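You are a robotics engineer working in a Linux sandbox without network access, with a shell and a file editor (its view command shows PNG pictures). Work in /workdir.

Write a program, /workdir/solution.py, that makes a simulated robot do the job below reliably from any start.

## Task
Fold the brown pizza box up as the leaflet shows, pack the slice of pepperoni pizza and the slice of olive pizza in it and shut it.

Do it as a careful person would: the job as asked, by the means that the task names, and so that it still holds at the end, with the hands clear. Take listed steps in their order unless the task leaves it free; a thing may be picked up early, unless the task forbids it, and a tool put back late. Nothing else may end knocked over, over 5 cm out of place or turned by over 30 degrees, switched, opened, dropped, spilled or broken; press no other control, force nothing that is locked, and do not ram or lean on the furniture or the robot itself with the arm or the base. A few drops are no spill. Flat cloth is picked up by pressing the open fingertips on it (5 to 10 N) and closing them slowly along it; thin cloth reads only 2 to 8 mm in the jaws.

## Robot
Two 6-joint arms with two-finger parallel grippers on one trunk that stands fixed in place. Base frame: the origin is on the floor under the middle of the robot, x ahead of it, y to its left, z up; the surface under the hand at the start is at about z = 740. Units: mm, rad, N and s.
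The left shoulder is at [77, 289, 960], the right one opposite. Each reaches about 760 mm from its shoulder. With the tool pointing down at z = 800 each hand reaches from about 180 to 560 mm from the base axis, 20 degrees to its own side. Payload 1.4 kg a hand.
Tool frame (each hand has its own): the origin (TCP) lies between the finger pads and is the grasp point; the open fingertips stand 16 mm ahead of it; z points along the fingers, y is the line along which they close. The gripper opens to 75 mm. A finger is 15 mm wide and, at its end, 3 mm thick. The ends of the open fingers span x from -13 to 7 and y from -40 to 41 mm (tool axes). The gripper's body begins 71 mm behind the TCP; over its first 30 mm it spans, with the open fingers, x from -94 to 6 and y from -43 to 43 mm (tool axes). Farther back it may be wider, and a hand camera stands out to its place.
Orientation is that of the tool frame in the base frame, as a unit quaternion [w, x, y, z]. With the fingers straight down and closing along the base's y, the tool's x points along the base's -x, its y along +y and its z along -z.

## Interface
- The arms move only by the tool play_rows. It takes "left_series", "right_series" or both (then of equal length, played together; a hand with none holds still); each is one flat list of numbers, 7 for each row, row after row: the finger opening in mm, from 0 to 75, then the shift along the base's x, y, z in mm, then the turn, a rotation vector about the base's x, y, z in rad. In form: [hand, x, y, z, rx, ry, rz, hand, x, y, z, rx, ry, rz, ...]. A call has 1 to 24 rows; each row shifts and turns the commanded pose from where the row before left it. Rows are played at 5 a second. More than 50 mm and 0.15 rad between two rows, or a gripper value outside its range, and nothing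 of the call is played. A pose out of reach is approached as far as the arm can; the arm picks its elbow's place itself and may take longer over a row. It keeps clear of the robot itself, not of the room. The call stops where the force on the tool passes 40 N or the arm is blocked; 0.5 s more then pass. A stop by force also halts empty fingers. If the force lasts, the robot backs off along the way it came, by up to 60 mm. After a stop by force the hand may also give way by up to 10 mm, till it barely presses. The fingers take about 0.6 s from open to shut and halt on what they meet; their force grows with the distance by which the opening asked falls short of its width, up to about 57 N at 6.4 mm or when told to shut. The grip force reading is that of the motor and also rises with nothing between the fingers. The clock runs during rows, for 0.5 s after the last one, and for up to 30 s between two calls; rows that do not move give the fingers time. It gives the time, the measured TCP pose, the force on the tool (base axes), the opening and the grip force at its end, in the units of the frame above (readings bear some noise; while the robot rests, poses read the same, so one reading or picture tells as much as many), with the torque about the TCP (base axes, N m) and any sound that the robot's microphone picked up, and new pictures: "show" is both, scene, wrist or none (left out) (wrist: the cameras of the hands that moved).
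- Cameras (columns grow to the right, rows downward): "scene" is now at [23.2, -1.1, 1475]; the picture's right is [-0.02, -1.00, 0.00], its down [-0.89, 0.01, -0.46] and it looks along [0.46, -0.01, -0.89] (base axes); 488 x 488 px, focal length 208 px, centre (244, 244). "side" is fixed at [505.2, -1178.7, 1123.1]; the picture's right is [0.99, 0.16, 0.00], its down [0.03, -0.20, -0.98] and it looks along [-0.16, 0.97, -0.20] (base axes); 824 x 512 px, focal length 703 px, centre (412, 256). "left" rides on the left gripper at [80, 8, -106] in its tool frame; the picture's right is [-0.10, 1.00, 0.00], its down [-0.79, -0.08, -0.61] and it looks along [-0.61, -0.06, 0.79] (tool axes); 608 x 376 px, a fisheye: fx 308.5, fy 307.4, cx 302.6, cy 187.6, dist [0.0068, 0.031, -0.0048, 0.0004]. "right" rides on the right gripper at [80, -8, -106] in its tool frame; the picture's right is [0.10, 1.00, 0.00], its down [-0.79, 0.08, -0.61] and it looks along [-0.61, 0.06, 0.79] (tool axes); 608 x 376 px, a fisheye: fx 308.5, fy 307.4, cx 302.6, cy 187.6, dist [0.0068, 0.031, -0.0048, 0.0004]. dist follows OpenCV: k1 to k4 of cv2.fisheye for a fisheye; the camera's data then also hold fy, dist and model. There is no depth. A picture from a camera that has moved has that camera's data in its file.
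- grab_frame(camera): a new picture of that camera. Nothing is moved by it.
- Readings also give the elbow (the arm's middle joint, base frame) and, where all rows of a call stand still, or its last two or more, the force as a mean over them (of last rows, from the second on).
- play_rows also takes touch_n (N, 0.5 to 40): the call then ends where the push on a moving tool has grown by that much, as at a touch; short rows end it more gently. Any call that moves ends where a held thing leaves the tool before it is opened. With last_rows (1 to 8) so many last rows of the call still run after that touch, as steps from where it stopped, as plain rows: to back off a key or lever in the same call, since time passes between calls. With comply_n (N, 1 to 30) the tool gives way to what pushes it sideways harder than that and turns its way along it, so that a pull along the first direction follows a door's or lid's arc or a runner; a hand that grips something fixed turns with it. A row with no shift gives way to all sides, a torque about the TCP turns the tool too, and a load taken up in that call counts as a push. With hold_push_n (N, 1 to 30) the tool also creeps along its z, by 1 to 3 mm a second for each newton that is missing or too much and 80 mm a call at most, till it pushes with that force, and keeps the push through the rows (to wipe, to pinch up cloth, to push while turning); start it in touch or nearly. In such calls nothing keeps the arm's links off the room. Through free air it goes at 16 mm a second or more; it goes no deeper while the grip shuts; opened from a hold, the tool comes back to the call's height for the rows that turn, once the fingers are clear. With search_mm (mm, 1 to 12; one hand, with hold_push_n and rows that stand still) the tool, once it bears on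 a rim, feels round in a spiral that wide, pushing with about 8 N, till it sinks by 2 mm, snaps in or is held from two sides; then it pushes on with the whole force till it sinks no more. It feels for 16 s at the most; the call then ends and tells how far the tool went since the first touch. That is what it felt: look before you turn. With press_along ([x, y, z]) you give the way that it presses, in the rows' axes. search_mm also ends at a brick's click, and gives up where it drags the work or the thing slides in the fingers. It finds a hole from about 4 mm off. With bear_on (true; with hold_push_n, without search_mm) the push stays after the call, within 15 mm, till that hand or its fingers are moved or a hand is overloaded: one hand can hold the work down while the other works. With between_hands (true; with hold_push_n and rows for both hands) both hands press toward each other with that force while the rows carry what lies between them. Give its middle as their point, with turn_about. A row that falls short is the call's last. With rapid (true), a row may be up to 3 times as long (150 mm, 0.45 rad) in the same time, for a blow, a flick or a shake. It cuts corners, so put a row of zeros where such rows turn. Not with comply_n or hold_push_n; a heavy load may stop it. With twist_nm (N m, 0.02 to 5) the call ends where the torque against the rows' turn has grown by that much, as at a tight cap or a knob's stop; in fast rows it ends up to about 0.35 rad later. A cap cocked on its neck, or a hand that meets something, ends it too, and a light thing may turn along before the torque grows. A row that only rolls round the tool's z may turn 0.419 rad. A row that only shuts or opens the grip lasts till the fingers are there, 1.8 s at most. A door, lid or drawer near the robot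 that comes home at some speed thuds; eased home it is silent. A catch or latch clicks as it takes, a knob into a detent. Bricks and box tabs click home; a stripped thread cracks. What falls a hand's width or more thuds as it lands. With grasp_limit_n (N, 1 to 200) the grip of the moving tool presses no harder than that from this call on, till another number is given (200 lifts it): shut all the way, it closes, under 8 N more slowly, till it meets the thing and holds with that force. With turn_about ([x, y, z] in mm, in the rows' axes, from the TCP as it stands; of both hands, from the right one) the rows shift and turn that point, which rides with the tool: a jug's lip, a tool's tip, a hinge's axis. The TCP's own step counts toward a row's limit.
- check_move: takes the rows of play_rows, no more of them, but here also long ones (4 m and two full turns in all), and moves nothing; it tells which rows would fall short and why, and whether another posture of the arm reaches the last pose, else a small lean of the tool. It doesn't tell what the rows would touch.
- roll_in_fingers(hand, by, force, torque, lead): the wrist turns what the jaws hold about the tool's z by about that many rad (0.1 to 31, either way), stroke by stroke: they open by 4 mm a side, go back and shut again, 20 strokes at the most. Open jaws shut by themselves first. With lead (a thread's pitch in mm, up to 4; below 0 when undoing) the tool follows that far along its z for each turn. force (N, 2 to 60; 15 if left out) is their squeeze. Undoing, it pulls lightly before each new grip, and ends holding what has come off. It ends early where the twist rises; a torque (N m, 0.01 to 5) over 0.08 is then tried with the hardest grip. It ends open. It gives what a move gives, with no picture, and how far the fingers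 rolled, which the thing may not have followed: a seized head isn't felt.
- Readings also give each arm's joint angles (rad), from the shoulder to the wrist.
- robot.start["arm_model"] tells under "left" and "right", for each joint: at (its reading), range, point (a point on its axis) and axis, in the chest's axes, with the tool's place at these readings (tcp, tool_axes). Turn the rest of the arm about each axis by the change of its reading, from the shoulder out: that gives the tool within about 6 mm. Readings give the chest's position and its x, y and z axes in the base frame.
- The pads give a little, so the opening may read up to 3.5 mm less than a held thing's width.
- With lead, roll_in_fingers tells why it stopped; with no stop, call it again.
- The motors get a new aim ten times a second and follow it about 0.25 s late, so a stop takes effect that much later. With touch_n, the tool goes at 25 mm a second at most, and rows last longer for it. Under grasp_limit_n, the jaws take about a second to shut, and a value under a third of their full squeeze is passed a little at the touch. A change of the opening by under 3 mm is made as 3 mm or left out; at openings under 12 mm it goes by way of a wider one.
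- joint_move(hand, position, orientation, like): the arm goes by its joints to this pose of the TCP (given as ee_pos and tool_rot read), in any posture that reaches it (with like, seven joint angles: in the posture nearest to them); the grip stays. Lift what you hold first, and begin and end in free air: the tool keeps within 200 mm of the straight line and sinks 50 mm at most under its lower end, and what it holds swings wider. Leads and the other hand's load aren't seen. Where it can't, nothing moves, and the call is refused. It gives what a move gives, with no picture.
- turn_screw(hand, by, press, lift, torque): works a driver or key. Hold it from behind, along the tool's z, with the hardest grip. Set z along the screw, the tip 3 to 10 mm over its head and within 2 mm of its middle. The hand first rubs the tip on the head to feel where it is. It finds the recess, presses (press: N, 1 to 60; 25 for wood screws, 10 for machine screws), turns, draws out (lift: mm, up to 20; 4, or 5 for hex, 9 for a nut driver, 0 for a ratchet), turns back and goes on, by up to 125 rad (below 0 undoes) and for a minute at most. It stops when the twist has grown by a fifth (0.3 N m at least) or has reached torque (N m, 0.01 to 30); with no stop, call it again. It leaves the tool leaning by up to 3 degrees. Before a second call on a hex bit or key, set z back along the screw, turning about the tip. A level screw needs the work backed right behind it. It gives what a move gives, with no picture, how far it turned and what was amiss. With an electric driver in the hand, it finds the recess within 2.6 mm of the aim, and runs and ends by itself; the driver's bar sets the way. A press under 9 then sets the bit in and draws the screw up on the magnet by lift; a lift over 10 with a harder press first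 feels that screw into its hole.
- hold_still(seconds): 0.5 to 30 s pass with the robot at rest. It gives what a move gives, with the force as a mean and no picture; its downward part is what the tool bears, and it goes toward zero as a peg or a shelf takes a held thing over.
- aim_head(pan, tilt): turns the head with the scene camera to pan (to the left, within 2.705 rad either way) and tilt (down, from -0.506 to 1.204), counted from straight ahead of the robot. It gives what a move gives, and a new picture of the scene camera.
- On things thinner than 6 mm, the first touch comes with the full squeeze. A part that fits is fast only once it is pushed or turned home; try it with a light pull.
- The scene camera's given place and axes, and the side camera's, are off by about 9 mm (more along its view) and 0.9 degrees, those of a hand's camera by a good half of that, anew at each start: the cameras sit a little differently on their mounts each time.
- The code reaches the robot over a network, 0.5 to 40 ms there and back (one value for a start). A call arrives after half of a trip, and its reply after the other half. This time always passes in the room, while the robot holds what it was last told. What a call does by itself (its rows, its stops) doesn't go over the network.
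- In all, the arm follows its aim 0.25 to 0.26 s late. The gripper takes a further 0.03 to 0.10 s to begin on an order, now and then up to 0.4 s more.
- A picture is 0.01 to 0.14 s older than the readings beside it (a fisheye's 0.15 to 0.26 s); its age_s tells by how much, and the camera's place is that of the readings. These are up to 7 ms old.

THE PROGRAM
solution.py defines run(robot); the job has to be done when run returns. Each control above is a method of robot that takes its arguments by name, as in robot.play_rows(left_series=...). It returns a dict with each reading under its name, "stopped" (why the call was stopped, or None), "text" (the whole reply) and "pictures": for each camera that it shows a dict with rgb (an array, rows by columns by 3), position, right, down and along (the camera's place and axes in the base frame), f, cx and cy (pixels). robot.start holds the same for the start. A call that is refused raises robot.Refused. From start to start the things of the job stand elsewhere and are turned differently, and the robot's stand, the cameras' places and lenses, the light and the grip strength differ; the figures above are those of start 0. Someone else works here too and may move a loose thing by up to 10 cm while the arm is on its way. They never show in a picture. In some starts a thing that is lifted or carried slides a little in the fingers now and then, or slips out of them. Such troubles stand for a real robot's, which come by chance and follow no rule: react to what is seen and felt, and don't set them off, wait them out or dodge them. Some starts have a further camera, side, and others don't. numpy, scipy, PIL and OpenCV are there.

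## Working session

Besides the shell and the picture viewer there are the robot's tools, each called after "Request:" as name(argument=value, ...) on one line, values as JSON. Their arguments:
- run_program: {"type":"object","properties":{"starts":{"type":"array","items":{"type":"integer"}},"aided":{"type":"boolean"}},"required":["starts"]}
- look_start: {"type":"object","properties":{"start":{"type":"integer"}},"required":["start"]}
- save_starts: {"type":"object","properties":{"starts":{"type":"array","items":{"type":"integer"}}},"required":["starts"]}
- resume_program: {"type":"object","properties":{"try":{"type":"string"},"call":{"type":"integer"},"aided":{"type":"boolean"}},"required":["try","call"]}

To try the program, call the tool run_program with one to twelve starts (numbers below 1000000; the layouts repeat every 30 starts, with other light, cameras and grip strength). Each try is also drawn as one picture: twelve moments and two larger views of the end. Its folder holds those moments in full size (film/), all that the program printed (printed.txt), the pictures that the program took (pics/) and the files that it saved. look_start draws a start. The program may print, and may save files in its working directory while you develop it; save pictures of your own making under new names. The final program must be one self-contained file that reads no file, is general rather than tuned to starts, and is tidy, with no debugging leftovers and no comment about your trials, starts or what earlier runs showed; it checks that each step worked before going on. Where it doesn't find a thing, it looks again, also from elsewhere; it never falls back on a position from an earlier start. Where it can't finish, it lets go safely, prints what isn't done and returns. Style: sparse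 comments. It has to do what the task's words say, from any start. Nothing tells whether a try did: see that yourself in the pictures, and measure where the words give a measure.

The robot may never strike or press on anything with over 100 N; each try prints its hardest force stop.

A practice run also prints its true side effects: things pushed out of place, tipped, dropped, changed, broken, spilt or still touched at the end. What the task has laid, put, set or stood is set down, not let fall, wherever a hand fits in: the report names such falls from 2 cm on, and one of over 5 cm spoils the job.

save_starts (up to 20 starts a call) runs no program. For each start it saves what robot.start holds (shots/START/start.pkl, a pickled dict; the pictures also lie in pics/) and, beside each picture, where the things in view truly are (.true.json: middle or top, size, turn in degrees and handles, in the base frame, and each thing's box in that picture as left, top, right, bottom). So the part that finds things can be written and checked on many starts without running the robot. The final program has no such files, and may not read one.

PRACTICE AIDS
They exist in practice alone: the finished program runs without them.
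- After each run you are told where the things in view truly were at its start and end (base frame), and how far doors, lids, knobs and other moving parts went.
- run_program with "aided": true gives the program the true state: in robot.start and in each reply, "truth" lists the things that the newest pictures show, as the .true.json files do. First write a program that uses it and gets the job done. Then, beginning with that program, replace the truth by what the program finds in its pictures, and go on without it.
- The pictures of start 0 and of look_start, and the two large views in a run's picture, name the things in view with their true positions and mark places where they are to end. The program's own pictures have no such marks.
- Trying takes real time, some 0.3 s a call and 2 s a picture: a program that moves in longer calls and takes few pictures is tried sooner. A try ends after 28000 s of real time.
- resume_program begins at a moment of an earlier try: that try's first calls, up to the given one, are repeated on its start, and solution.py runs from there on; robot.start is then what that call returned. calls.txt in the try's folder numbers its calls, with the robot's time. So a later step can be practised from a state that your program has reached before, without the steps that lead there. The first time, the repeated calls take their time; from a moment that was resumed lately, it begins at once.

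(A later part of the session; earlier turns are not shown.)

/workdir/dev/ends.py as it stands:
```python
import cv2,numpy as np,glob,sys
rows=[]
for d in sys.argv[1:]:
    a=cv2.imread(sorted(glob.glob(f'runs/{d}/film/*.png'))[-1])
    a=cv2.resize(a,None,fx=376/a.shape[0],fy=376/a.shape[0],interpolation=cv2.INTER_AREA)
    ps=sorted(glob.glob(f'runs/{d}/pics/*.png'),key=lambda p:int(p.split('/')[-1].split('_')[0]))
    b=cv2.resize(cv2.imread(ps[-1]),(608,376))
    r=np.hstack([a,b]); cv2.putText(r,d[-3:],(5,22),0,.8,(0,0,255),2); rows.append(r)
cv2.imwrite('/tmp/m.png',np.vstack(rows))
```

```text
truly, at the start (base frame, mm): brown pizza box middle [371.0, 133.0, 741.0], turned -3.0 degrees; slice of pepperoni pizza middle [511.0, -207.0, 761.0], turned -36.0 degrees; brown pizza box inside top [372.0, 135.0, 743.0], turned -3.0 degrees; slice of olive pizza middle [414.0, -161.0, 761.0], turned 146.0 degrees; brown pizza box back wall middle [377.0, 249.0, 741.0], turned to -0.0 degrees (shut 90.0, open 0.0); brown pizza box left side middle [261.0, 139.0, 741.0], turned to 0.0 degrees (shut 90.0, open 0.0); brown pizza box right side middle [482.0, 128.0, 741.0], turned to 0.0 degrees (shut 90.0, open 0.0); brown pizza box left back ear middle [266.0, 254.0, 741.0], turned to 0.0 degrees (shut 90.0, open 0.0); brown pizza box front wall middle [366.0, 18.0, 741.0], turned to -0.0 degrees (shut 90.0, open 0.0); brown pizza box right back ear middle [487.0, 243.0, 741.0], turned to 0.0 degrees (shut 90.0, open 0.0); brown pizza box wall top middle [365.0, -10.0, 741.0], turned to -0.0 degrees (shut 90.0, open 0.0); brown pizza box left front ear middle [256.0, 21.0, 741.0], turned to -0.0 degrees (shut 90.0, open 0.0); brown pizza box right front ear middle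 [476.0, 11.0, 741.0], turned to -0.0 degrees (shut 90.0, open 0.0); brown pizza box inner wall middle [364.0, -36.0, 741.0], turned to 0.0 degrees (shut 90.0, open 0.0); brown pizza box lid middle [382.0, 359.0, 741.0], turned to 0.0 degrees (shut 90.0, open 0.0); brown pizza box left lid wing middle [281.0, 367.0, 741.0], turned to 0.0 degrees (shut 90.0, open 0.0)
truly, at the end (base frame, mm): brown pizza box middle [325.0, 105.0, 741.0], turned 11.0 degrees; slice of pepperoni pizza middle [360.0, 124.0, 752.0], turned 41.0 degrees; brown pizza box inside top [324.0, 106.0, 743.0], turned 11.0 degrees; slice of olive pizza middle [325.0, 68.0, 752.0], turned 71.0 degrees; brown pizza box back wall middle [307.0, 196.0, 766.0], turned to 87.5 degrees (shut 90.0, open 0.0); brown pizza box left back ear middle [249.0, 180.0, 766.0], turned to 89.4 degrees (shut 90.0, open 0.0); brown pizza box right back ear middle [367.0, 203.0, 765.0], turned to 89.4 degrees (shut 90.0, open 0.0); brown pizza box lid middle [323.0, 112.0, 786.0], turned to 94.6 degrees (shut 90.0, open 0.0); wooden serving board middle [462.0, -184.0, 746.0], turned 64.0 degrees; brown pizza box left lid wing middle [246.0, 94.0, 768.0], turned to 99.4 degrees (shut 90.0, open 0.0)
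truly, parts that move: brown pizza box back wall turns from 90 (shut) to 0 (open) degrees: -0 at the start, -0.5 to 90.5 on the way, 87.5 at the end; brown pizza box left side turns from 90 (shut) to 0 (open) degrees: 0 at the start, 0 to 134.7 on the way, 89.6 at the end; brown pizza box right side turns from 90 (shut) to 0 (open) degrees: 0 at the start, 0 to 137.8 on the way, 89.9 at the end; brown pizza box left back ear turns from 90 (shut) to 0 (open) degrees: 0 at the start, -1 to 172 on the way, 89.4 at the end; brown pizza box front wall turns from 90 (shut) to 0 (open) degrees: -0 at the start, -0 to 91.1 on the way, 89.4 at the end; brown pizza box right back ear turns from 90 (shut) to 0 (open) degrees: 0 at the start, -5.9 to 172 on the way, 89.4 at the end; brown pizza box wall top turns from 90 (shut) to 0 (open) degrees: -0 at the start, -0.2 to 98.1 on the way, 90.4 at the end; brown pizza box left front ear turns from 90 (shut) to 0 (open) degrees: -0 at the start, -1 to 170.6 on the way, 89.6 at the end
Trouble: stopped in row 17 (left hand): the force on the tool passed its limit at 40 N (the readings are from after the stop); the commanded pose is now the measured one
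The box is folded, packed and shut.

start 357: the program ran to its end; ended at 1527 s after 699 calls; force stops 0; side effects: none; picture: runs/144_start357/film.png
truly, at the start (base frame, mm): brown pizza box middle [375.0, 116.0, 741.0], turned 14.0 degrees; slice of pepperoni pizza middle [649.0, -202.0, 761.0], turned 0.0 degrees; brown pizza box inside top [375.0, 118.0, 743.0], turned 14.0 degrees; slice of olive pizza middle [544.0, -220.0, 761.0], turned -178.0 degrees; brown pizza box left side middle [268.0, 90.0, 741.0], turned to 0.0 degrees (shut 90.0, open 0.0); brown pizza box left back ear middle [241.0, 202.0, 741.0], turned to 0.0 degrees (shut 90.0, open 0.0); brown pizza box back wall middle [348.0, 229.0, 741.0], turned to -0.0 degrees (shut 90.0, open 0.0); brown pizza box left front ear middle [295.0, -24.0, 741.0], turned to -0.0 degrees (shut 90.0, open 0.0); brown pizza box front wall middle [402.0, 4.0, 741.0], turned to -0.0 degrees (shut 90.0, open 0.0); brown pizza box right side middle [483.0, 142.0, 741.0], turned to 0.0 degrees (shut 90.0, open 0.0); brown pizza box wall top middle [409.0, -23.0, 741.0], turned to -0.0 degrees (shut 90.0, open 0.0); brown pizza box right back ear middle [455.0, 254.0, 741.0], turned to 0.0 degrees (shut 90.0, open 0.0); brown pizza box left lid wing middle [223.0, 315.0, 741.0], turned to 0.0 degrees (shut 90.0, open 0.0); brown pizza box inner wall middle [415.0, -49.0, 741.0], turned to 0.0 degrees (shut 90.0, open 0.0); brown pizza box lid middle [322.0, 336.0, 741.0], turned to 0.0 degrees (shut 90.0, open 0.0); brown pizza box right front ear middle [510.0, 28.0, 741.0], turned to -0.0 degrees (shut 90.0, open 0.0)
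truly, at the end (base frame, mm): brown pizza box middle [387.0, 92.0, 741.0], turned -2.0 degrees; slice of pepperoni pizza middle [365.0, 100.0, 752.0], turned -2.0 degrees; brown pizza box inside top [388.0, 94.0, 743.0], turned -2.0 degrees; slice of olive pizza middle [417.0, 86.0, 752.0], turned 178.0 degrees; brown pizza box left back ear middle [331.0, 183.0, 766.0], turned to 89.5 degrees (shut 90.0, open 0.0); brown pizza box back wall middle [391.0, 185.0, 766.0], turned to 87.5 degrees (shut 90.0, open 0.0); brown pizza box right back ear middle [450.0, 178.0, 765.0], turned to 89.5 degrees (shut 90.0, open 0.0)
truly, parts that move: brown pizza box left side turns from 90 (shut) to 0 (open) degrees: 0 at the start, 0 to 137.6 on the way, 89.6 at the end; brown pizza box left back ear turns from 90 (shut) to 0 (open) degrees: 0 at the start, -5.5 to 172 on the way, 89.5 at the end; brown pizza box back wall turns from 90 (shut) to 0 (open) degrees: -0 at the start, -0.8 to 90.5 on the way, 87.5 at the end; brown pizza box left front ear turns from 90 (shut) to 0 (open) degrees: -0 at the start, -5.5 to 167.7 on the way, 89.6 at the end; brown pizza box front wall turns from 90 (shut) to 0 (open) degrees: -0 at the start, -0 to 90.8 on the way, 89.4 at the end; brown pizza box right side turns from 90 (shut) to 0 (open) degrees: 0 at the start, 0 to 139.3 on the way, 90.7 at the end; brown pizza box wall top turns from 90 (shut) to 0 (open) degrees: -0 at the start, -0.2 to 92.8 on the way, 89.5 at the end; brown pizza box right back ear turns from 90 (shut) to 0 (open) degrees: 0 at the start, -9.1 to 172 on the way, 89.5 at the end
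Trouble: stopped in row 8 (right hand): the held thing left the tool; the commanded pose is now the measured one
The box is folded, packed and shut.

start 358: the program ran to its end; ended at 1911 s after 873 calls; force stops 1, the hardest at 40 N; side effects: none; picture: runs/144_start358/film.png
truly, at the start (base frame, mm): brown pizza box middle [394.0, 239.0, 741.0], turned 26.0 degrees; slice of pepperoni pizza middle [422.0, -131.0, 761.0], turned -159.0 degrees; brown pizza box inside top [394.0, 241.0, 743.0], turned 26.0 degrees; slice of olive pizza middle [513.0, -75.0, 761.0], turned 23.0 degrees; brown pizza box left side middle [295.0, 191.0, 741.0], turned to 0.0 degrees (shut 90.0, open 0.0); brown pizza box left front ear middle [346.0, 85.0, 741.0], turned to -0.0 degrees (shut 90.0, open 0.0); brown pizza box front wall middle [445.0, 135.0, 741.0], turned to -0.0 degrees (shut 90.0, open 0.0); brown pizza box wall top middle [457.0, 110.0, 741.0], turned to -0.0 degrees (shut 90.0, open 0.0); brown pizza box left back ear middle [244.0, 294.0, 741.0], turned to 0.0 degrees (shut 90.0, open 0.0); brown pizza box inner wall middle [469.0, 86.0, 741.0], turned to 0.0 degrees (shut 90.0, open 0.0); brown pizza box back wall middle [344.0, 343.0, 741.0], turned to -0.0 degrees (shut 90.0, open 0.0); brown pizza box right side middle [494.0, 288.0, 741.0], turned to -0.0 degrees (shut 90.0, open 0.0); brown pizza box right front ear middle [545.0, 182.0, 741.0], turned to -0.0 degrees (shut 90.0, open 0.0); brown pizza box right back ear middle [443.0, 391.0, 741.0], turned to 0.0 degrees (shut 90.0, open 0.0); brown pizza box left lid wing middle [203.0, 401.0, 741.0], turned to 0.0 degrees (shut 90.0, open 0.0); brown pizza box lid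 middle [295.0, 442.0, 741.0], turned to -0.0 degrees (shut 90.0, open 0.0)
truly, at the end (base frame, mm): brown pizza box middle [358.0, 70.0, 741.0], turned 2.0 degrees; slice of pepperoni pizza middle [364.0, 112.0, 752.0], turned -117.0 degrees; brown pizza box inside top [358.0, 72.0, 743.0], turned 2.0 degrees; slice of olive pizza middle [356.0, 36.0, 752.0], turned 63.0 degrees; brown pizza box left back ear middle [295.0, 156.0, 766.0], turned to 89.4 degrees (shut 90.0, open 0.0); brown pizza box back wall middle [355.0, 163.0, 766.0], turned to 87.5 degrees (shut 90.0, open 0.0)
truly, parts that move: brown pizza box left side turns from 90 (shut) to 0 (open) degrees: 0 at the start, 0 to 132.6 on the way, 89.6 at the end; brown pizza box left front ear turns from 90 (shut) to 0 (open) degrees: -0 at the start, -0 to 172 on the way, 89.6 at the end; brown pizza box front wall turns from 90 (shut) to 0 (open) degrees: -0 at the start, -0.4 to 90.8 on the way, 89.4 at the end; brown pizza box wall top turns from 90 (shut) to 0 (open) degrees: -0 at the start, -0.2 to 97.6 on the way, 89.2 at the end; brown pizza box left back ear turns from 90 (shut) to 0 (open) degrees: 0 at the start, 0 to 172 on the way, 89.4 at the end; brown pizza box inner wall turns from 90 (shut) to 0 (open) degrees: 0 at the start, 0 to 108.8 on the way, 90 at the end; brown pizza box back wall turns from 90 (shut) to 0 (open) degrees: -0 at the start, -1 to 90.5 on the way, 87.5 at the end; brown pizza box right side turns from 90 (shut) to 0 (open) degrees: -0 at the start, -0 to 138.8 on the way, 90.3 at the end
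Trouble: the front wall stayed down
Trouble: stopped in row 2 (left hand): the force on the tool passed its limit at 40 N (the readings are from after the stop); the commanded pose is now the measured one
Trouble: there is no clear way for the right arm
The box is folded, packed and shut.

start 359: the program ran to its end; ended at 1605 s after 754 calls; force stops 0; side effects: none; picture: runs/144_start359/film.png
truly, at the start (base frame, mm): brown pizza box middle [416.0, 128.0, 741.0], turned 34.0 degrees; slice of pepperoni pizza middle [379.0, -212.0, 761.0], turned 155.0 degrees; brown pizza box inside top [415.0, 129.0, 743.0], turned 34.0 degrees; slice of olive pizza middle [482.0, -239.0, 761.0], turned -23.0 degrees; brown pizza box left side middle [324.0, 66.0, 741.0], turned to 0.0 degrees (shut 90.0, open 0.0); brown pizza box left back ear middle [260.0, 161.0, 741.0], turned to 0.0 degrees (shut 90.0, open 0.0); brown pizza box back wall middle [351.0, 224.0, 741.0], turned to -0.0 degrees (shut 90.0, open 0.0); brown pizza box left front ear middle [391.0, -31.0, 741.0], turned to -0.0 degrees (shut 90.0, open 0.0); brown pizza box front wall middle [481.0, 32.0, 741.0], turned to -0.0 degrees (shut 90.0, open 0.0); brown pizza box left lid wing middle [204.0, 261.0, 741.0], turned to 0.0 degrees (shut 90.0, open 0.0); brown pizza box lid middle [289.0, 315.0, 741.0], turned to 0.0 degrees (shut 90.0, open 0.0); brown pizza box right side middle [507.0, 190.0, 741.0], turned to 0.0 degrees (shut 90.0, open 0.0); brown pizza box wall top middle [496.0, 9.0, 741.0], turned to -0.0 degrees (shut 90.0, open 0.0); brown pizza box right back ear middle [443.0, 285.0, 741.0], turned to 0.0 degrees (shut 90.0, open 0.0); brown pizza box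 inner wall middle [512.0, -13.0, 741.0], turned to 0.0 degrees (shut 90.0, open 0.0); brown pizza box right front ear middle [573.0, 93.0, 741.0], turned to -0.0 degrees (shut 90.0, open 0.0)
truly, at the end (base frame, mm): brown pizza box middle [422.0, 40.0, 741.0], turned 22.0 degrees; slice of pepperoni pizza middle [395.0, 33.0, 752.0], turned 23.0 degrees; brown pizza box inside top [421.0, 42.0, 743.0], turned 22.0 degrees; slice of olive pizza middle [454.0, 39.0, 752.0], turned -156.0 degrees; wooden serving board middle [430.0, -225.0, 746.0], turned -105.0 degrees; brown pizza box back wall middle [387.0, 126.0, 766.0], turned to 87.5 degrees (shut 90.0, open 0.0)
truly, parts that move: brown pizza box left side turns from 90 (shut) to 0 (open) degrees: 0 at the start, 0 to 137.1 on the way, 89.6 at the end; brown pizza box left back ear turns from 90 (shut) to 0 (open) degrees: 0 at the start, -4.8 to 172 on the way, 89.5 at the end; brown pizza box back wall turns from 90 (shut) to 0 (open) degrees: -0 at the start, -0.7 to 90.5 on the way, 87.5 at the end; brown pizza box left front ear turns from 90 (shut) to 0 (open) degrees: -0 at the start, -4.8 to 172 on the way, 89.6 at the end; brown pizza box front wall turns from 90 (shut) to 0 (open) degrees: -0 at the start, -0 to 90.9 on the way, 89.4 at the end; brown pizza box left lid wing turns from 90 (shut) to 0 (open) degrees: 0 at the start, 0 to 172 on the way, 91.7 at the end; brown pizza box lid turns from 90 (shut) to 0 (open) degrees: 0 at the start, -9.6 to 94.7 on the way, 94.7 at the end; brown pizza box right side turns from 90 (shut) to 0 (open) degrees: 0 at the start, 0 to 139.8 on the way, 90.1 at the end
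Trouble: the box has moved
The box is folded, packed and shut.

start 360: the program ran to its end; ended at 1651 s after 720 calls; force stops 0; side effects: none; picture: runs/144_start360/film.png
truly, at the start (base frame, mm): brown pizza box middle [296.0, 130.0, 741.0], turned 28.0 degrees; slice of pepperoni pizza middle [340.0, -265.0, 761.0], turned -134.0 degrees; brown pizza box inside top [295.0, 132.0, 743.0], turned 28.0 degrees; slice of olive pizza middle [399.0, -175.0, 761.0], turned 48.0 degrees; brown pizza box left front ear middle [252.0, -25.0, 741.0], turned to -0.0 degrees (shut 90.0, open 0.0); brown pizza box inner wall middle [375.0, -21.0, 741.0], turned to 0.0 degrees (shut 90.0, open 0.0); brown pizza box wall top middle [362.0, 3.0, 741.0], turned to -0.0 degrees (shut 90.0, open 0.0); wooden serving board middle [370.0, -220.0, 746.0], turned -34.0 degrees; brown pizza box front wall middle [349.0, 27.0, 741.0], turned to -0.0 degrees (shut 90.0, open 0.0); brown pizza box right side middle [394.0, 181.0, 741.0], turned to 0.0 degrees (shut 90.0, open 0.0); brown pizza box left side middle [198.0, 79.0, 741.0], turned to 0.0 degrees (shut 90.0, open 0.0); brown pizza box back wall middle [242.0, 233.0, 741.0], turned to -0.0 degrees (shut 90.0, open 0.0); brown pizza box right front ear middle [448.0, 77.0, 741.0], turned to -0.0 degrees (shut 90.0, open 0.0); brown pizza box right back ear middle [341.0, 283.0, 741.0], turned to 0.0 degrees (shut 90.0, open 0.0); brown pizza box left back ear middle [145.0, 181.0, 741.0], turned to 0.0 degrees (shut 90.0, open 0.0); brown pizza box lid middle [191.0, 331.0, 741.0], turned to -0.0 degrees (shut 90.0, open 0.0)
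truly, at the end (base frame, mm): brown pizza box middle [349.0, 90.0, 741.0], turned -14.0 degrees; slice of pepperoni pizza middle [364.0, 122.0, 752.0], turned -134.0 degrees; brown pizza box inside top [350.0, 92.0, 743.0], turned -14.0 degrees; slice of olive pizza middle [336.0, 51.0, 752.0], turned 45.0 degrees; brown pizza box left back ear middle [313.0, 190.0, 766.0], turned to 89.5 degrees (shut 90.0, open 0.0); wooden serving board middle [370.0, -220.0, 746.0], turned -34.0 degrees; brown pizza box back wall middle [372.0, 180.0, 766.0], turned to 87.5 degrees (shut 90.0, open 0.0); brown pizza box left lid wing middle [271.0, 114.0, 767.0], turned to 92.2 degrees (shut 90.0, open 0.0); brown pizza box left side middle [265.0, 111.0, 766.0], turned to 89.6 degrees (shut 90.0, open 0.0); brown pizza box right back ear middle [429.0, 161.0, 766.0], turned to 89.4 degrees (shut 90.0, open 0.0)
truly, parts that move: brown pizza box left front ear turns from 90 (shut) to 0 (open) degrees: -0 at the start, -0 to 171.8 on the way, 89.6 at the end; brown pizza box inner wall turns from 90 (shut) to 0 (open) degrees: 0 at the start, 0 to 111.6 on the way, 90 at the end; brown pizza box wall top turns from 90 (shut) to 0 (open) degrees: -0 at the start, -0.2 to 98.3 on the way, 89.1 at the end; brown pizza box front wall turns from 90 (shut) to 0 (open) degrees: -0 at the start, -0 to 91.3 on the way, 89.4 at the end; brown pizza box right side turns from 90 (shut) to 0 (open) degrees: 0 at the start, 0 to 139.1 on the way, 89.8 at the end; brown pizza box left side turns from 90 (shut) to 0 (open) degrees: 0 at the start, 0 to 130.8 on the way, 89.6 at the end; brown pizza box back wall turns from 90 (shut) to 0 (open) degrees: -0 at the start, -1 to 90.5 on the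 way, 87.5 at the end; brown pizza box right front ear turns from 90 (shut) to 0 (open) degrees: -0 at the start, -7.4 to 171.4 on the way, 89.6 at the end
The box is folded, packed and shut.

start 361: the program ran to its end; ended at 1563 s after 728 calls; force stops 0; side effects: none; picture: runs/144_start361/film.png
truly, at the start (base frame, mm): brown pizza box middle [390.0, 182.0, 741.0], turned 36.0 degrees; slice of pepperoni pizza middle [536.0, -94.0, 761.0], turned 62.0 degrees; brown pizza box inside top [389.0, 183.0, 743.0], turned 36.0 degrees; slice of olive pizza middle [505.0, -196.0, 761.0], turned -116.0 degrees; brown pizza box left side middle [300.0, 117.0, 741.0], turned to 0.0 degrees (shut 90.0, open 0.0); brown pizza box left back ear middle [233.0, 211.0, 741.0], turned to 0.0 degrees (shut 90.0, open 0.0); brown pizza box left front ear middle [368.0, 22.0, 741.0], turned to -0.0 degrees (shut 90.0, open 0.0); brown pizza box back wall middle [322.0, 276.0, 741.0], turned to -0.0 degrees (shut 90.0, open 0.0); brown pizza box front wall middle [457.0, 88.0, 741.0], turned to -0.0 degrees (shut 90.0, open 0.0); brown pizza box wall top middle [473.0, 65.0, 741.0], turned to -0.0 degrees (shut 90.0, open 0.0); brown pizza box inner wall middle [489.0, 43.0, 741.0], turned to -0.0 degrees (shut 90.0, open 0.0); brown pizza box right side middle [480.0, 246.0, 741.0], turned to 0.0 degrees (shut 90.0, open 0.0); brown pizza box left lid wing middle [174.0, 309.0, 741.0], turned to 0.0 degrees (shut 90.0, open 0.0); brown pizza box right back ear middle [412.0, 340.0, 741.0], turned to 0.0 degrees (shut 90.0, open 0.0); brown pizza box right front ear middle [548.0, 151.0, 741.0], turned to -0.0 degrees (shut 90.0, open 0.0);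 brown pizza box lid middle [258.0, 366.0, 741.0], turned to -0.0 degrees (shut 90.0, open 0.0)
truly, at the end (base frame, mm): brown pizza box middle [349.0, 142.0, 741.0], turned -12.0 degrees; slice of pepperoni pizza middle [378.0, 130.0, 752.0], turned 169.0 degrees; brown pizza box inside top [350.0, 144.0, 743.0], turned -12.0 degrees; slice of olive pizza middle [328.0, 155.0, 752.0], turned -12.0 degrees; brown pizza box left back ear middle [309.0, 241.0, 766.0], turned to 89.5 degrees (shut 90.0, open 0.0); brown pizza box back wall middle [369.0, 233.0, 766.0], turned to 87.5 degrees (shut 90.0, open 0.0); brown pizza box left lid wing middle [271.0, 164.0, 767.0], turned to 92.4 degrees (shut 90.0, open 0.0); brown pizza box left side middle [265.0, 161.0, 766.0], turned to 89.6 degrees (shut 90.0, open 0.0); brown pizza box right back ear middle [426.0, 217.0, 765.0], turned to 89.4 degrees (shut 90.0, open 0.0); brown pizza box lid middle [351.0, 149.0, 786.0], turned to 94.6 degrees (shut 90.0, open 0.0)
truly, parts that move: brown pizza box left side turns from 90 (shut) to 0 (open) degrees: 0 at the start, 0 to 138.8 on the way, 89.6 at the end; brown pizza box left back ear turns from 90 (shut) to 0 (open) degrees: 0 at the start, -8.4 to 172 on the way, 89.5 at the end; brown pizza box left front ear turns from 90 (shut) to 0 (open) degrees: -0 at the start, -8.5 to 168 on the way, 89.6 at the end; brown pizza box back wall turns from 90 (shut) to 0 (open) degrees: -0 at the start, -0.9 to 90.5 on the way, 87.5 at the end; brown pizza box front wall turns from 90 (shut) to 0 (open) degrees: -0 at the start, -0 to 90.6 on the way, 89.4 at the end; brown pizza box wall top turns from 90 (shut) to 0 (open) degrees: -0 at the start, -0.3 to 97.4 on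 the way, 89.4 at the end; brown pizza box inner wall turns from 90 (shut) to 0 (open) degrees: -0 at the start, -0 to 110.8 on the way, 89.7 at the end; brown pizza box right side turns from 90 (shut) to 0 (open) degrees: 0 at the start, 0 to 138 on the way, 90.4 at the end
The box is folded, packed and shut.

start 362: the program ran to its end; ended at 1523 s after 739 calls; force stops 1, the hardest at 40 N; side effects: none; picture: runs/144_start362/film.png
truly, at the start (base frame, mm): brown pizza box middle [449.0, 195.0, 741.0], turned 1.0 degrees; slice of pepperoni pizza middle [573.0, -222.0, 761.0], turned -144.0 degrees; brown pizza box inside top [449.0, 196.0, 743.0], turned 1.0 degrees; slice of olive pizza middle [647.0, -145.0, 761.0], turned 38.0 degrees; brown pizza box left side middle [338.0, 192.0, 741.0], turned to 0.0 degrees (shut 90.0, open 0.0); brown pizza box left back ear middle [336.0, 308.0, 741.0], turned to 0.0 degrees (shut 90.0, open 0.0); brown pizza box left front ear middle [341.0, 75.0, 741.0], turned to -0.0 degrees (shut 90.0, open 0.0); brown pizza box back wall middle [447.0, 310.0, 741.0], turned to -0.0 degrees (shut 90.0, open 0.0); brown pizza box front wall middle [451.0, 79.0, 741.0], turned to -0.0 degrees (shut 90.0, open 0.0); brown pizza box wall top middle [452.0, 51.0, 741.0], turned to -0.0 degrees (shut 90.0, open 0.0); brown pizza box inner wall middle [452.0, 24.0, 741.0], turned to 0.0 degrees (shut 90.0, open 0.0); brown pizza box right side middle [560.0, 197.0, 741.0], turned to 0.0 degrees (shut 90.0, open 0.0); brown pizza box left lid wing middle [344.0, 422.0, 741.0], turned to 0.0 degrees (shut 90.0, open 0.0); brown pizza box right back ear middle [557.0, 312.0, 741.0], turned to 0.0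 degrees (shut 90.0, open 0.0); brown pizza box right front ear middle [562.0, 79.0, 741.0], turned to -0.0 degrees (shut 90.0, open 0.0); brown pizza box lid middle [445.0, 421.0, 741.0], turned to 0.0 degrees (shut 90.0, open 0.0)
truly, at the end (base frame, mm): brown pizza box middle [473.0, 62.0, 741.0], turned -5.0 degrees; slice of pepperoni pizza middle [433.0, 68.0, 752.0], turned -38.0 degrees; brown pizza box inside top [473.0, 64.0, 743.0], turned -5.0 degrees; slice of olive pizza middle [511.0, 46.0, 752.0], turned 146.0 degrees; brown pizza box left back ear middle [421.0, 156.0, 766.0], turned to 89.7 degrees (shut 90.0, open 0.0)
truly, parts that move: brown pizza box left side turns from 90 (shut) to 0 (open) degrees: 0 at the start, 0 to 134.2 on the way, 89.6 at the end; brown pizza box left back ear turns from 90 (shut) to 0 (open) degrees: 0 at the start, -0.1 to 172 on the way, 89.7 at the end; brown pizza box left front ear turns from 90 (shut) to 0 (open) degrees: -0 at the start, -0.2 to 169.4 on the way, 89.6 at the end; brown pizza box back wall turns from 90 (shut) to 0 (open) degrees: -0 at the start, -0.3 to 90.5 on the way, 87.7 at the end; brown pizza box front wall turns from 90 (shut) to 0 (open) degrees: -0 at the start, -0 to 91.2 on the way, 89.4 at the end; brown pizza box wall top turns from 90 (shut) to 0 (open) degrees: -0 at the start, -0.2 to 97.9 on the way, 90.2 at the end; brown pizza box inner wall turns from 90 (shut) to 0 (open) degrees: 0 at the start, 0 to 109.3 on the way, 88.9 at the end; brown pizza box right side turns from 90 (shut) to 0 (open) degrees: 0 at the start, 0 to 138.8 on the way, 89.7 at the end
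Trouble: stopped in row 3 (left hand): the force on the tool passed its limit at 40 N (the readings are from after the stop); the commanded pose is now the measured one
The box is folded, packed and shut.

start 363: the program ran to its end; ended at 1704 s after 776 calls; force stops 0; side effects: none; picture: runs/144_start363/film.png
truly, at the start (base frame, mm): brown pizza box middle [422.0, 230.0, 741.0], turned -5.0 degrees; slice of pepperoni pizza middle [421.0, -167.0, 761.0], turned -48.0 degrees; brown pizza box inside top [422.0, 232.0, 743.0], turned -5.0 degrees; slice of olive pizza middle [337.0, -101.0, 761.0], turned 134.0 degrees; brown pizza box left side middle [312.0, 241.0, 741.0], turned to 0.0 degrees (shut 90.0, open 0.0); brown pizza box left front ear middle [301.0, 124.0, 741.0], turned to -0.0 degrees (shut 90.0, open 0.0); brown pizza box front wall middle [411.0, 115.0, 741.0], turned to -0.0 degrees (shut 90.0, open 0.0); brown pizza box wall top middle [409.0, 88.0, 741.0], turned to -0.0 degrees (shut 90.0, open 0.0); brown pizza box inner wall middle [406.0, 61.0, 741.0], turned to 0.0 degrees (shut 90.0, open 0.0); brown pizza box left back ear middle [323.0, 355.0, 741.0], turned to 0.0 degrees (shut 90.0, open 0.0); brown pizza box back wall middle [433.0, 346.0, 741.0], turned to -0.0 degrees (shut 90.0, open 0.0); brown pizza box right side middle [532.0, 220.0, 741.0], turned to 0.0 degrees (shut 90.0, open 0.0); brown pizza box right front ear middle [521.0, 103.0, 741.0], turned to -0.0 degrees (shut 90.0, open 0.0); brown pizza box right back ear middle [543.0, 335.0, 741.0], turned to 0.0 degrees (shut 90.0, open 0.0); pizza box leaflet middle [651.0, 201.0, 873.0], turned -94.0 degrees; brown pizza box left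 lid wing middle [343.0, 468.0, 741.0], turned to 0.0 degrees (shut 90.0, open 0.0)
truly, at the end (base frame, mm): brown pizza box middle [319.0, 123.0, 741.0], turned -4.0 degrees; slice of pepperoni pizza middle [357.0, 134.0, 752.0], turned 27.0 degrees; brown pizza box inside top [319.0, 124.0, 743.0], turned -4.0 degrees; slice of olive pizza middle [311.0, 88.0, 752.0], turned 56.0 degrees; brown pizza box left back ear middle [266.0, 216.0, 766.0], turned to 89.5 degrees (shut 90.0, open 0.0); brown pizza box back wall middle [326.0, 215.0, 766.0], turned to 87.5 degrees (shut 90.0, open 0.0); brown pizza box right back ear middle [385.0, 206.0, 765.0], turned to 89.5 degrees (shut 90.0, open 0.0); brown pizza box left lid wing middle [238.0, 134.0, 767.0], turned to 92.5 degrees (shut 90.0, open 0.0); brown pizza box lid middle [319.0, 130.0, 786.0], turned to 94.7 degrees (shut 90.0, open 0.0); brown pizza box left side middle [232.0, 130.0, 766.0], turned to 89.6 degrees (shut 90.0, open 0.0); wooden serving board middle [379.0, -134.0, 746.0], turned 52.0 degrees
truly, parts that move: brown pizza box left side turns from 90 (shut) to 0 (open) degrees: 0 at the start, 0 to 134.2 on the way, 89.6 at the end; brown pizza box left front ear turns from 90 (shut) to 0 (open) degrees: -0 at the start, -0.2 to 171.1 on the way, 89.6 at the end; brown pizza box front wall turns from 90 (shut) to 0 (open) degrees: -0 at the start, -0 to 91.1 on the way, 89.4 at the end; brown pizza box wall top turns from 90 (shut) to 0 (open) degrees: -0 at the start, -0.3 to 98.2 on the way, 89.5 at the end; brown pizza box inner wall turns from 90 (shut) to 0 (open) degrees: 0 at the start, 0 to 99.9 on the way, 89.7 at the end; brown pizza box left back ear turns from 90 (shut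) to 0 (open) degrees: 0 at the start, -0.1 to 172 on the way, 89.5 at the end; brown pizza box back wall turns from 90 (shut) to 0 (open) degrees: -0 at the start, -0.6 to 90.5 on the way, 87.5 at the end; brown pizza box right side turns from 90 (shut) to 0 (open) degrees: 0 at the start, 0 to 137.9 on the way, 90.4 at the end
Trouble: the slice hangs loose
The box is folded, packed and shut.

start 364: the program ran to its end; ended at 1685 s after 745 calls; force stops 0; side effects: none; picture: runs/144_start364/film.png
truly, at the start (base frame, mm): brown pizza box middle [374.0, 93.0, 741.0], turned -25.0 degrees; slice of pepperoni pizza middle [311.0, -330.0, 761.0], turned -107.0 degrees; brown pizza box inside top [375.0, 95.0, 743.0], turned -25.0 degrees; slice of olive pizza middle [323.0, -224.0, 761.0], turned 75.0 degrees; wooden serving board middle [317.0, -277.0, 746.0], turned -7.0 degrees; brown pizza box left side middle [274.0, 141.0, 741.0], turned to 0.0 degrees (shut 90.0, open 0.0); brown pizza box front wall middle [324.0, -11.0, 741.0], turned to -0.0 degrees (shut 90.0, open 0.0); brown pizza box left front ear middle [224.0, 35.0, 741.0], turned to -0.0 degrees (shut 90.0, open 0.0); brown pizza box wall top middle [312.0, -36.0, 741.0], turned to -0.0 degrees (shut 90.0, open 0.0); brown pizza box inner wall middle [301.0, -60.0, 741.0], turned to 0.0 degrees (shut 90.0, open 0.0); brown pizza box right side middle [474.0, 46.0, 741.0], turned to 0.0 degrees (shut 90.0, open 0.0); brown pizza box back wall middle [424.0, 198.0, 741.0], turned to -0.0 degrees (shut 90.0, open 0.0); brown pizza box right front ear middle [423.0, -60.0, 741.0], turned to -0.0 degrees (shut 90.0, open 0.0); brown pizza box left back ear middle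 [324.0, 245.0, 741.0], turned to 0.0 degrees (shut 90.0, open 0.0); brown pizza box right back ear middle [523.0, 150.0, 741.0], turned to 0.0 degrees (shut 90.0, open 0.0); brown pizza box lid middle [471.0, 298.0, 741.0], turned to 0.0 degrees (shut 90.0, open 0.0)
truly, at the end (base frame, mm): brown pizza box middle [340.0, 98.0, 741.0], turned 11.0 degrees; slice of pepperoni pizza middle [371.0, 123.0, 752.0], turned 42.0 degrees; brown pizza box inside top [340.0, 100.0, 743.0], turned 11.0 degrees; slice of olive pizza middle [305.0, 86.0, 752.0], turned -139.0 degrees; wooden serving board middle [317.0, -277.0, 746.0], turned -7.0 degrees; brown pizza box back wall middle [322.0, 189.0, 766.0], turned to 87.5 degrees (shut 90.0, open 0.0); brown pizza box left back ear middle [265.0, 174.0, 766.0], turned to 89.4 degrees (shut 90.0, open 0.0); brown pizza box right back ear middle [382.0, 196.0, 766.0], turned to 89.4 degrees (shut 90.0, open 0.0); brown pizza box lid middle [339.0, 105.0, 786.0], turned to 94.7 degrees (shut 90.0, open 0.0)
truly, parts that move: brown pizza box left side turns from 90 (shut) to 0 (open) degrees: 0 at the start, 0 to 134.6 on the way, 89.6 at the end; brown pizza box front wall turns from 90 (shut) to 0 (open) degrees: -0 at the start, -0.1 to 91.2 on the way, 89.4 at the end; brown pizza box left front ear turns from 90 (shut) to 0 (open) degrees: -0 at the start, -0.8 to 171 on the way, 89.6 at the end; brown pizza box wall top turns from 90 (shut) to 0 (open) degrees: -0 at the start, -0.2 to 98.3 on the way, 90.5 at the end; brown pizza box inner wall turns from 90 (shut) to 0 (open) degrees: 0 at the start, 0 to 108.5 on the way, 88.7 at the end; brown pizza box right side turns from 90 (shut) to 0 (open) degrees: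 0 at the start, 0 to 136.7 on the way, 89.8 at the end; brown pizza box back wall turns from 90 (shut) to 0 (open) degrees: -0 at the start, -0.6 to 90.5 on the way, 87.5 at the end; brown pizza box right front ear turns from 90 (shut) to 0 (open) degrees: -0 at the start, -3.6 to 169.8 on the way, 89.6 at the end
Trouble: there is no clear way for the right arm
The box is folded, packed and shut.
```

```bash
cd /workdir; python3 dev/ends.py 144_start357 144_start358 144_start360 144_start362; cmp solution.py old/final6.py && cmp solution.py runs/144_start364/solution.py && echo same
```

```text
same
```

View /tmp/m.png

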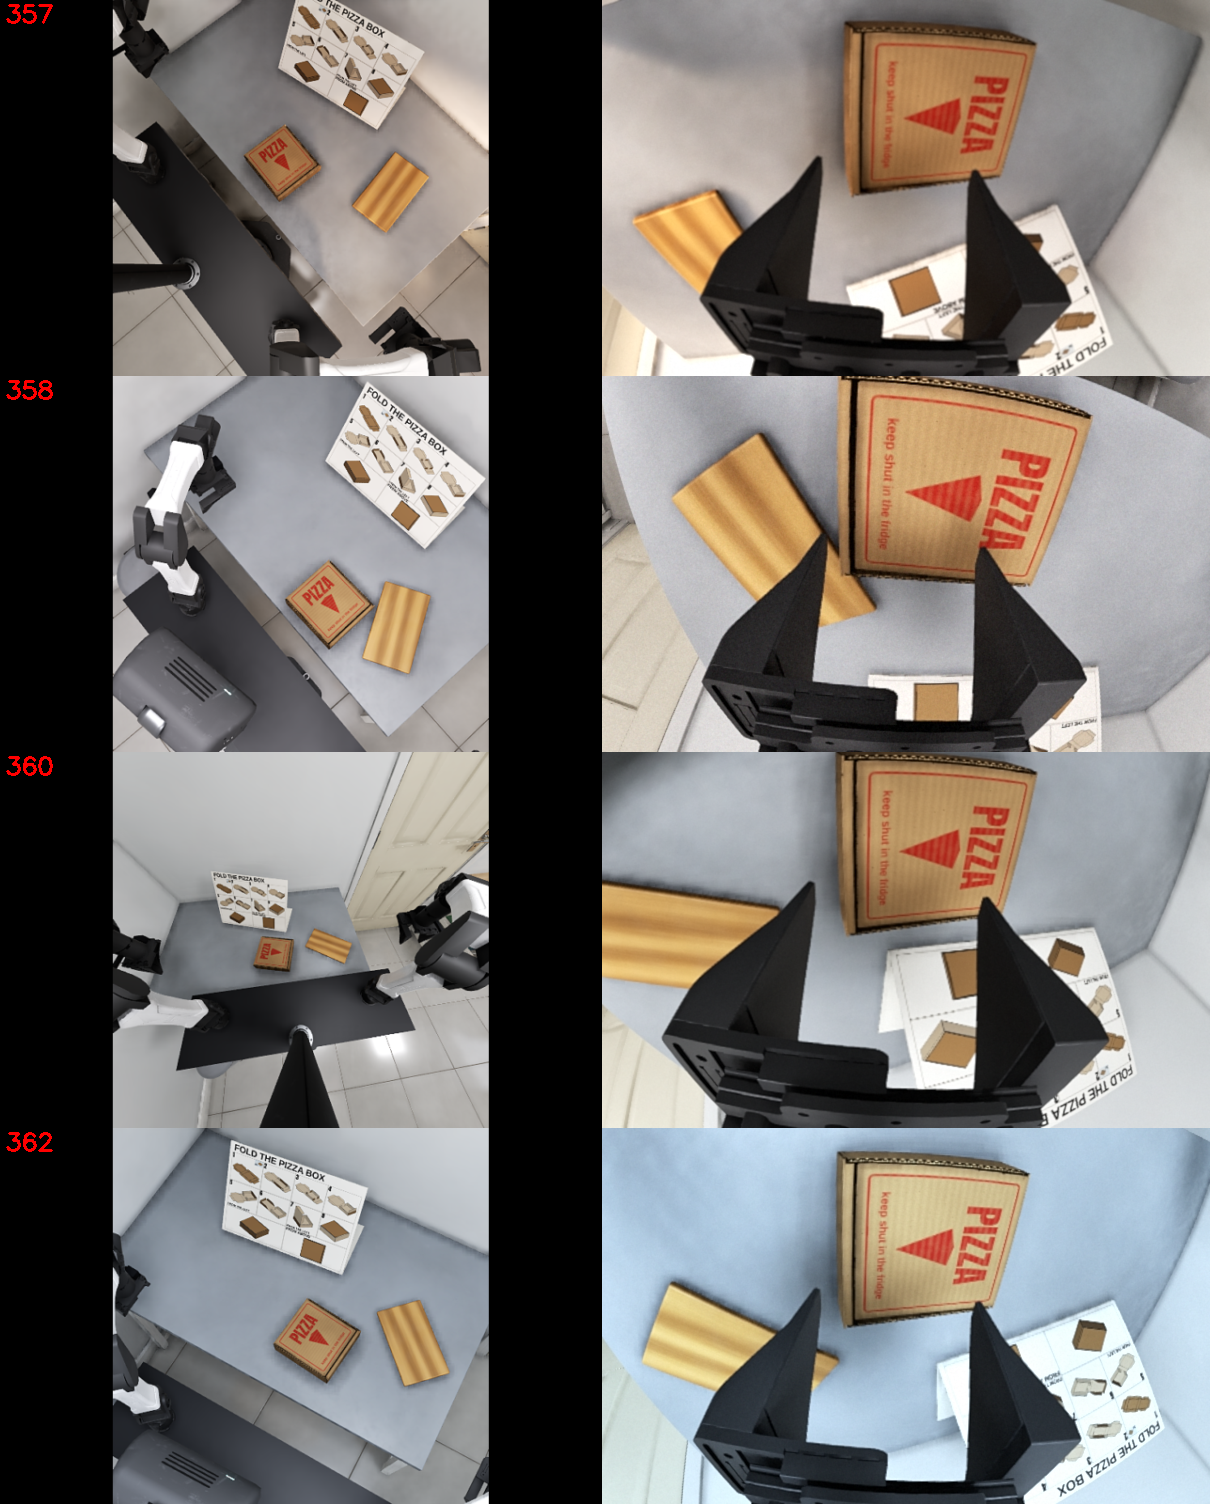

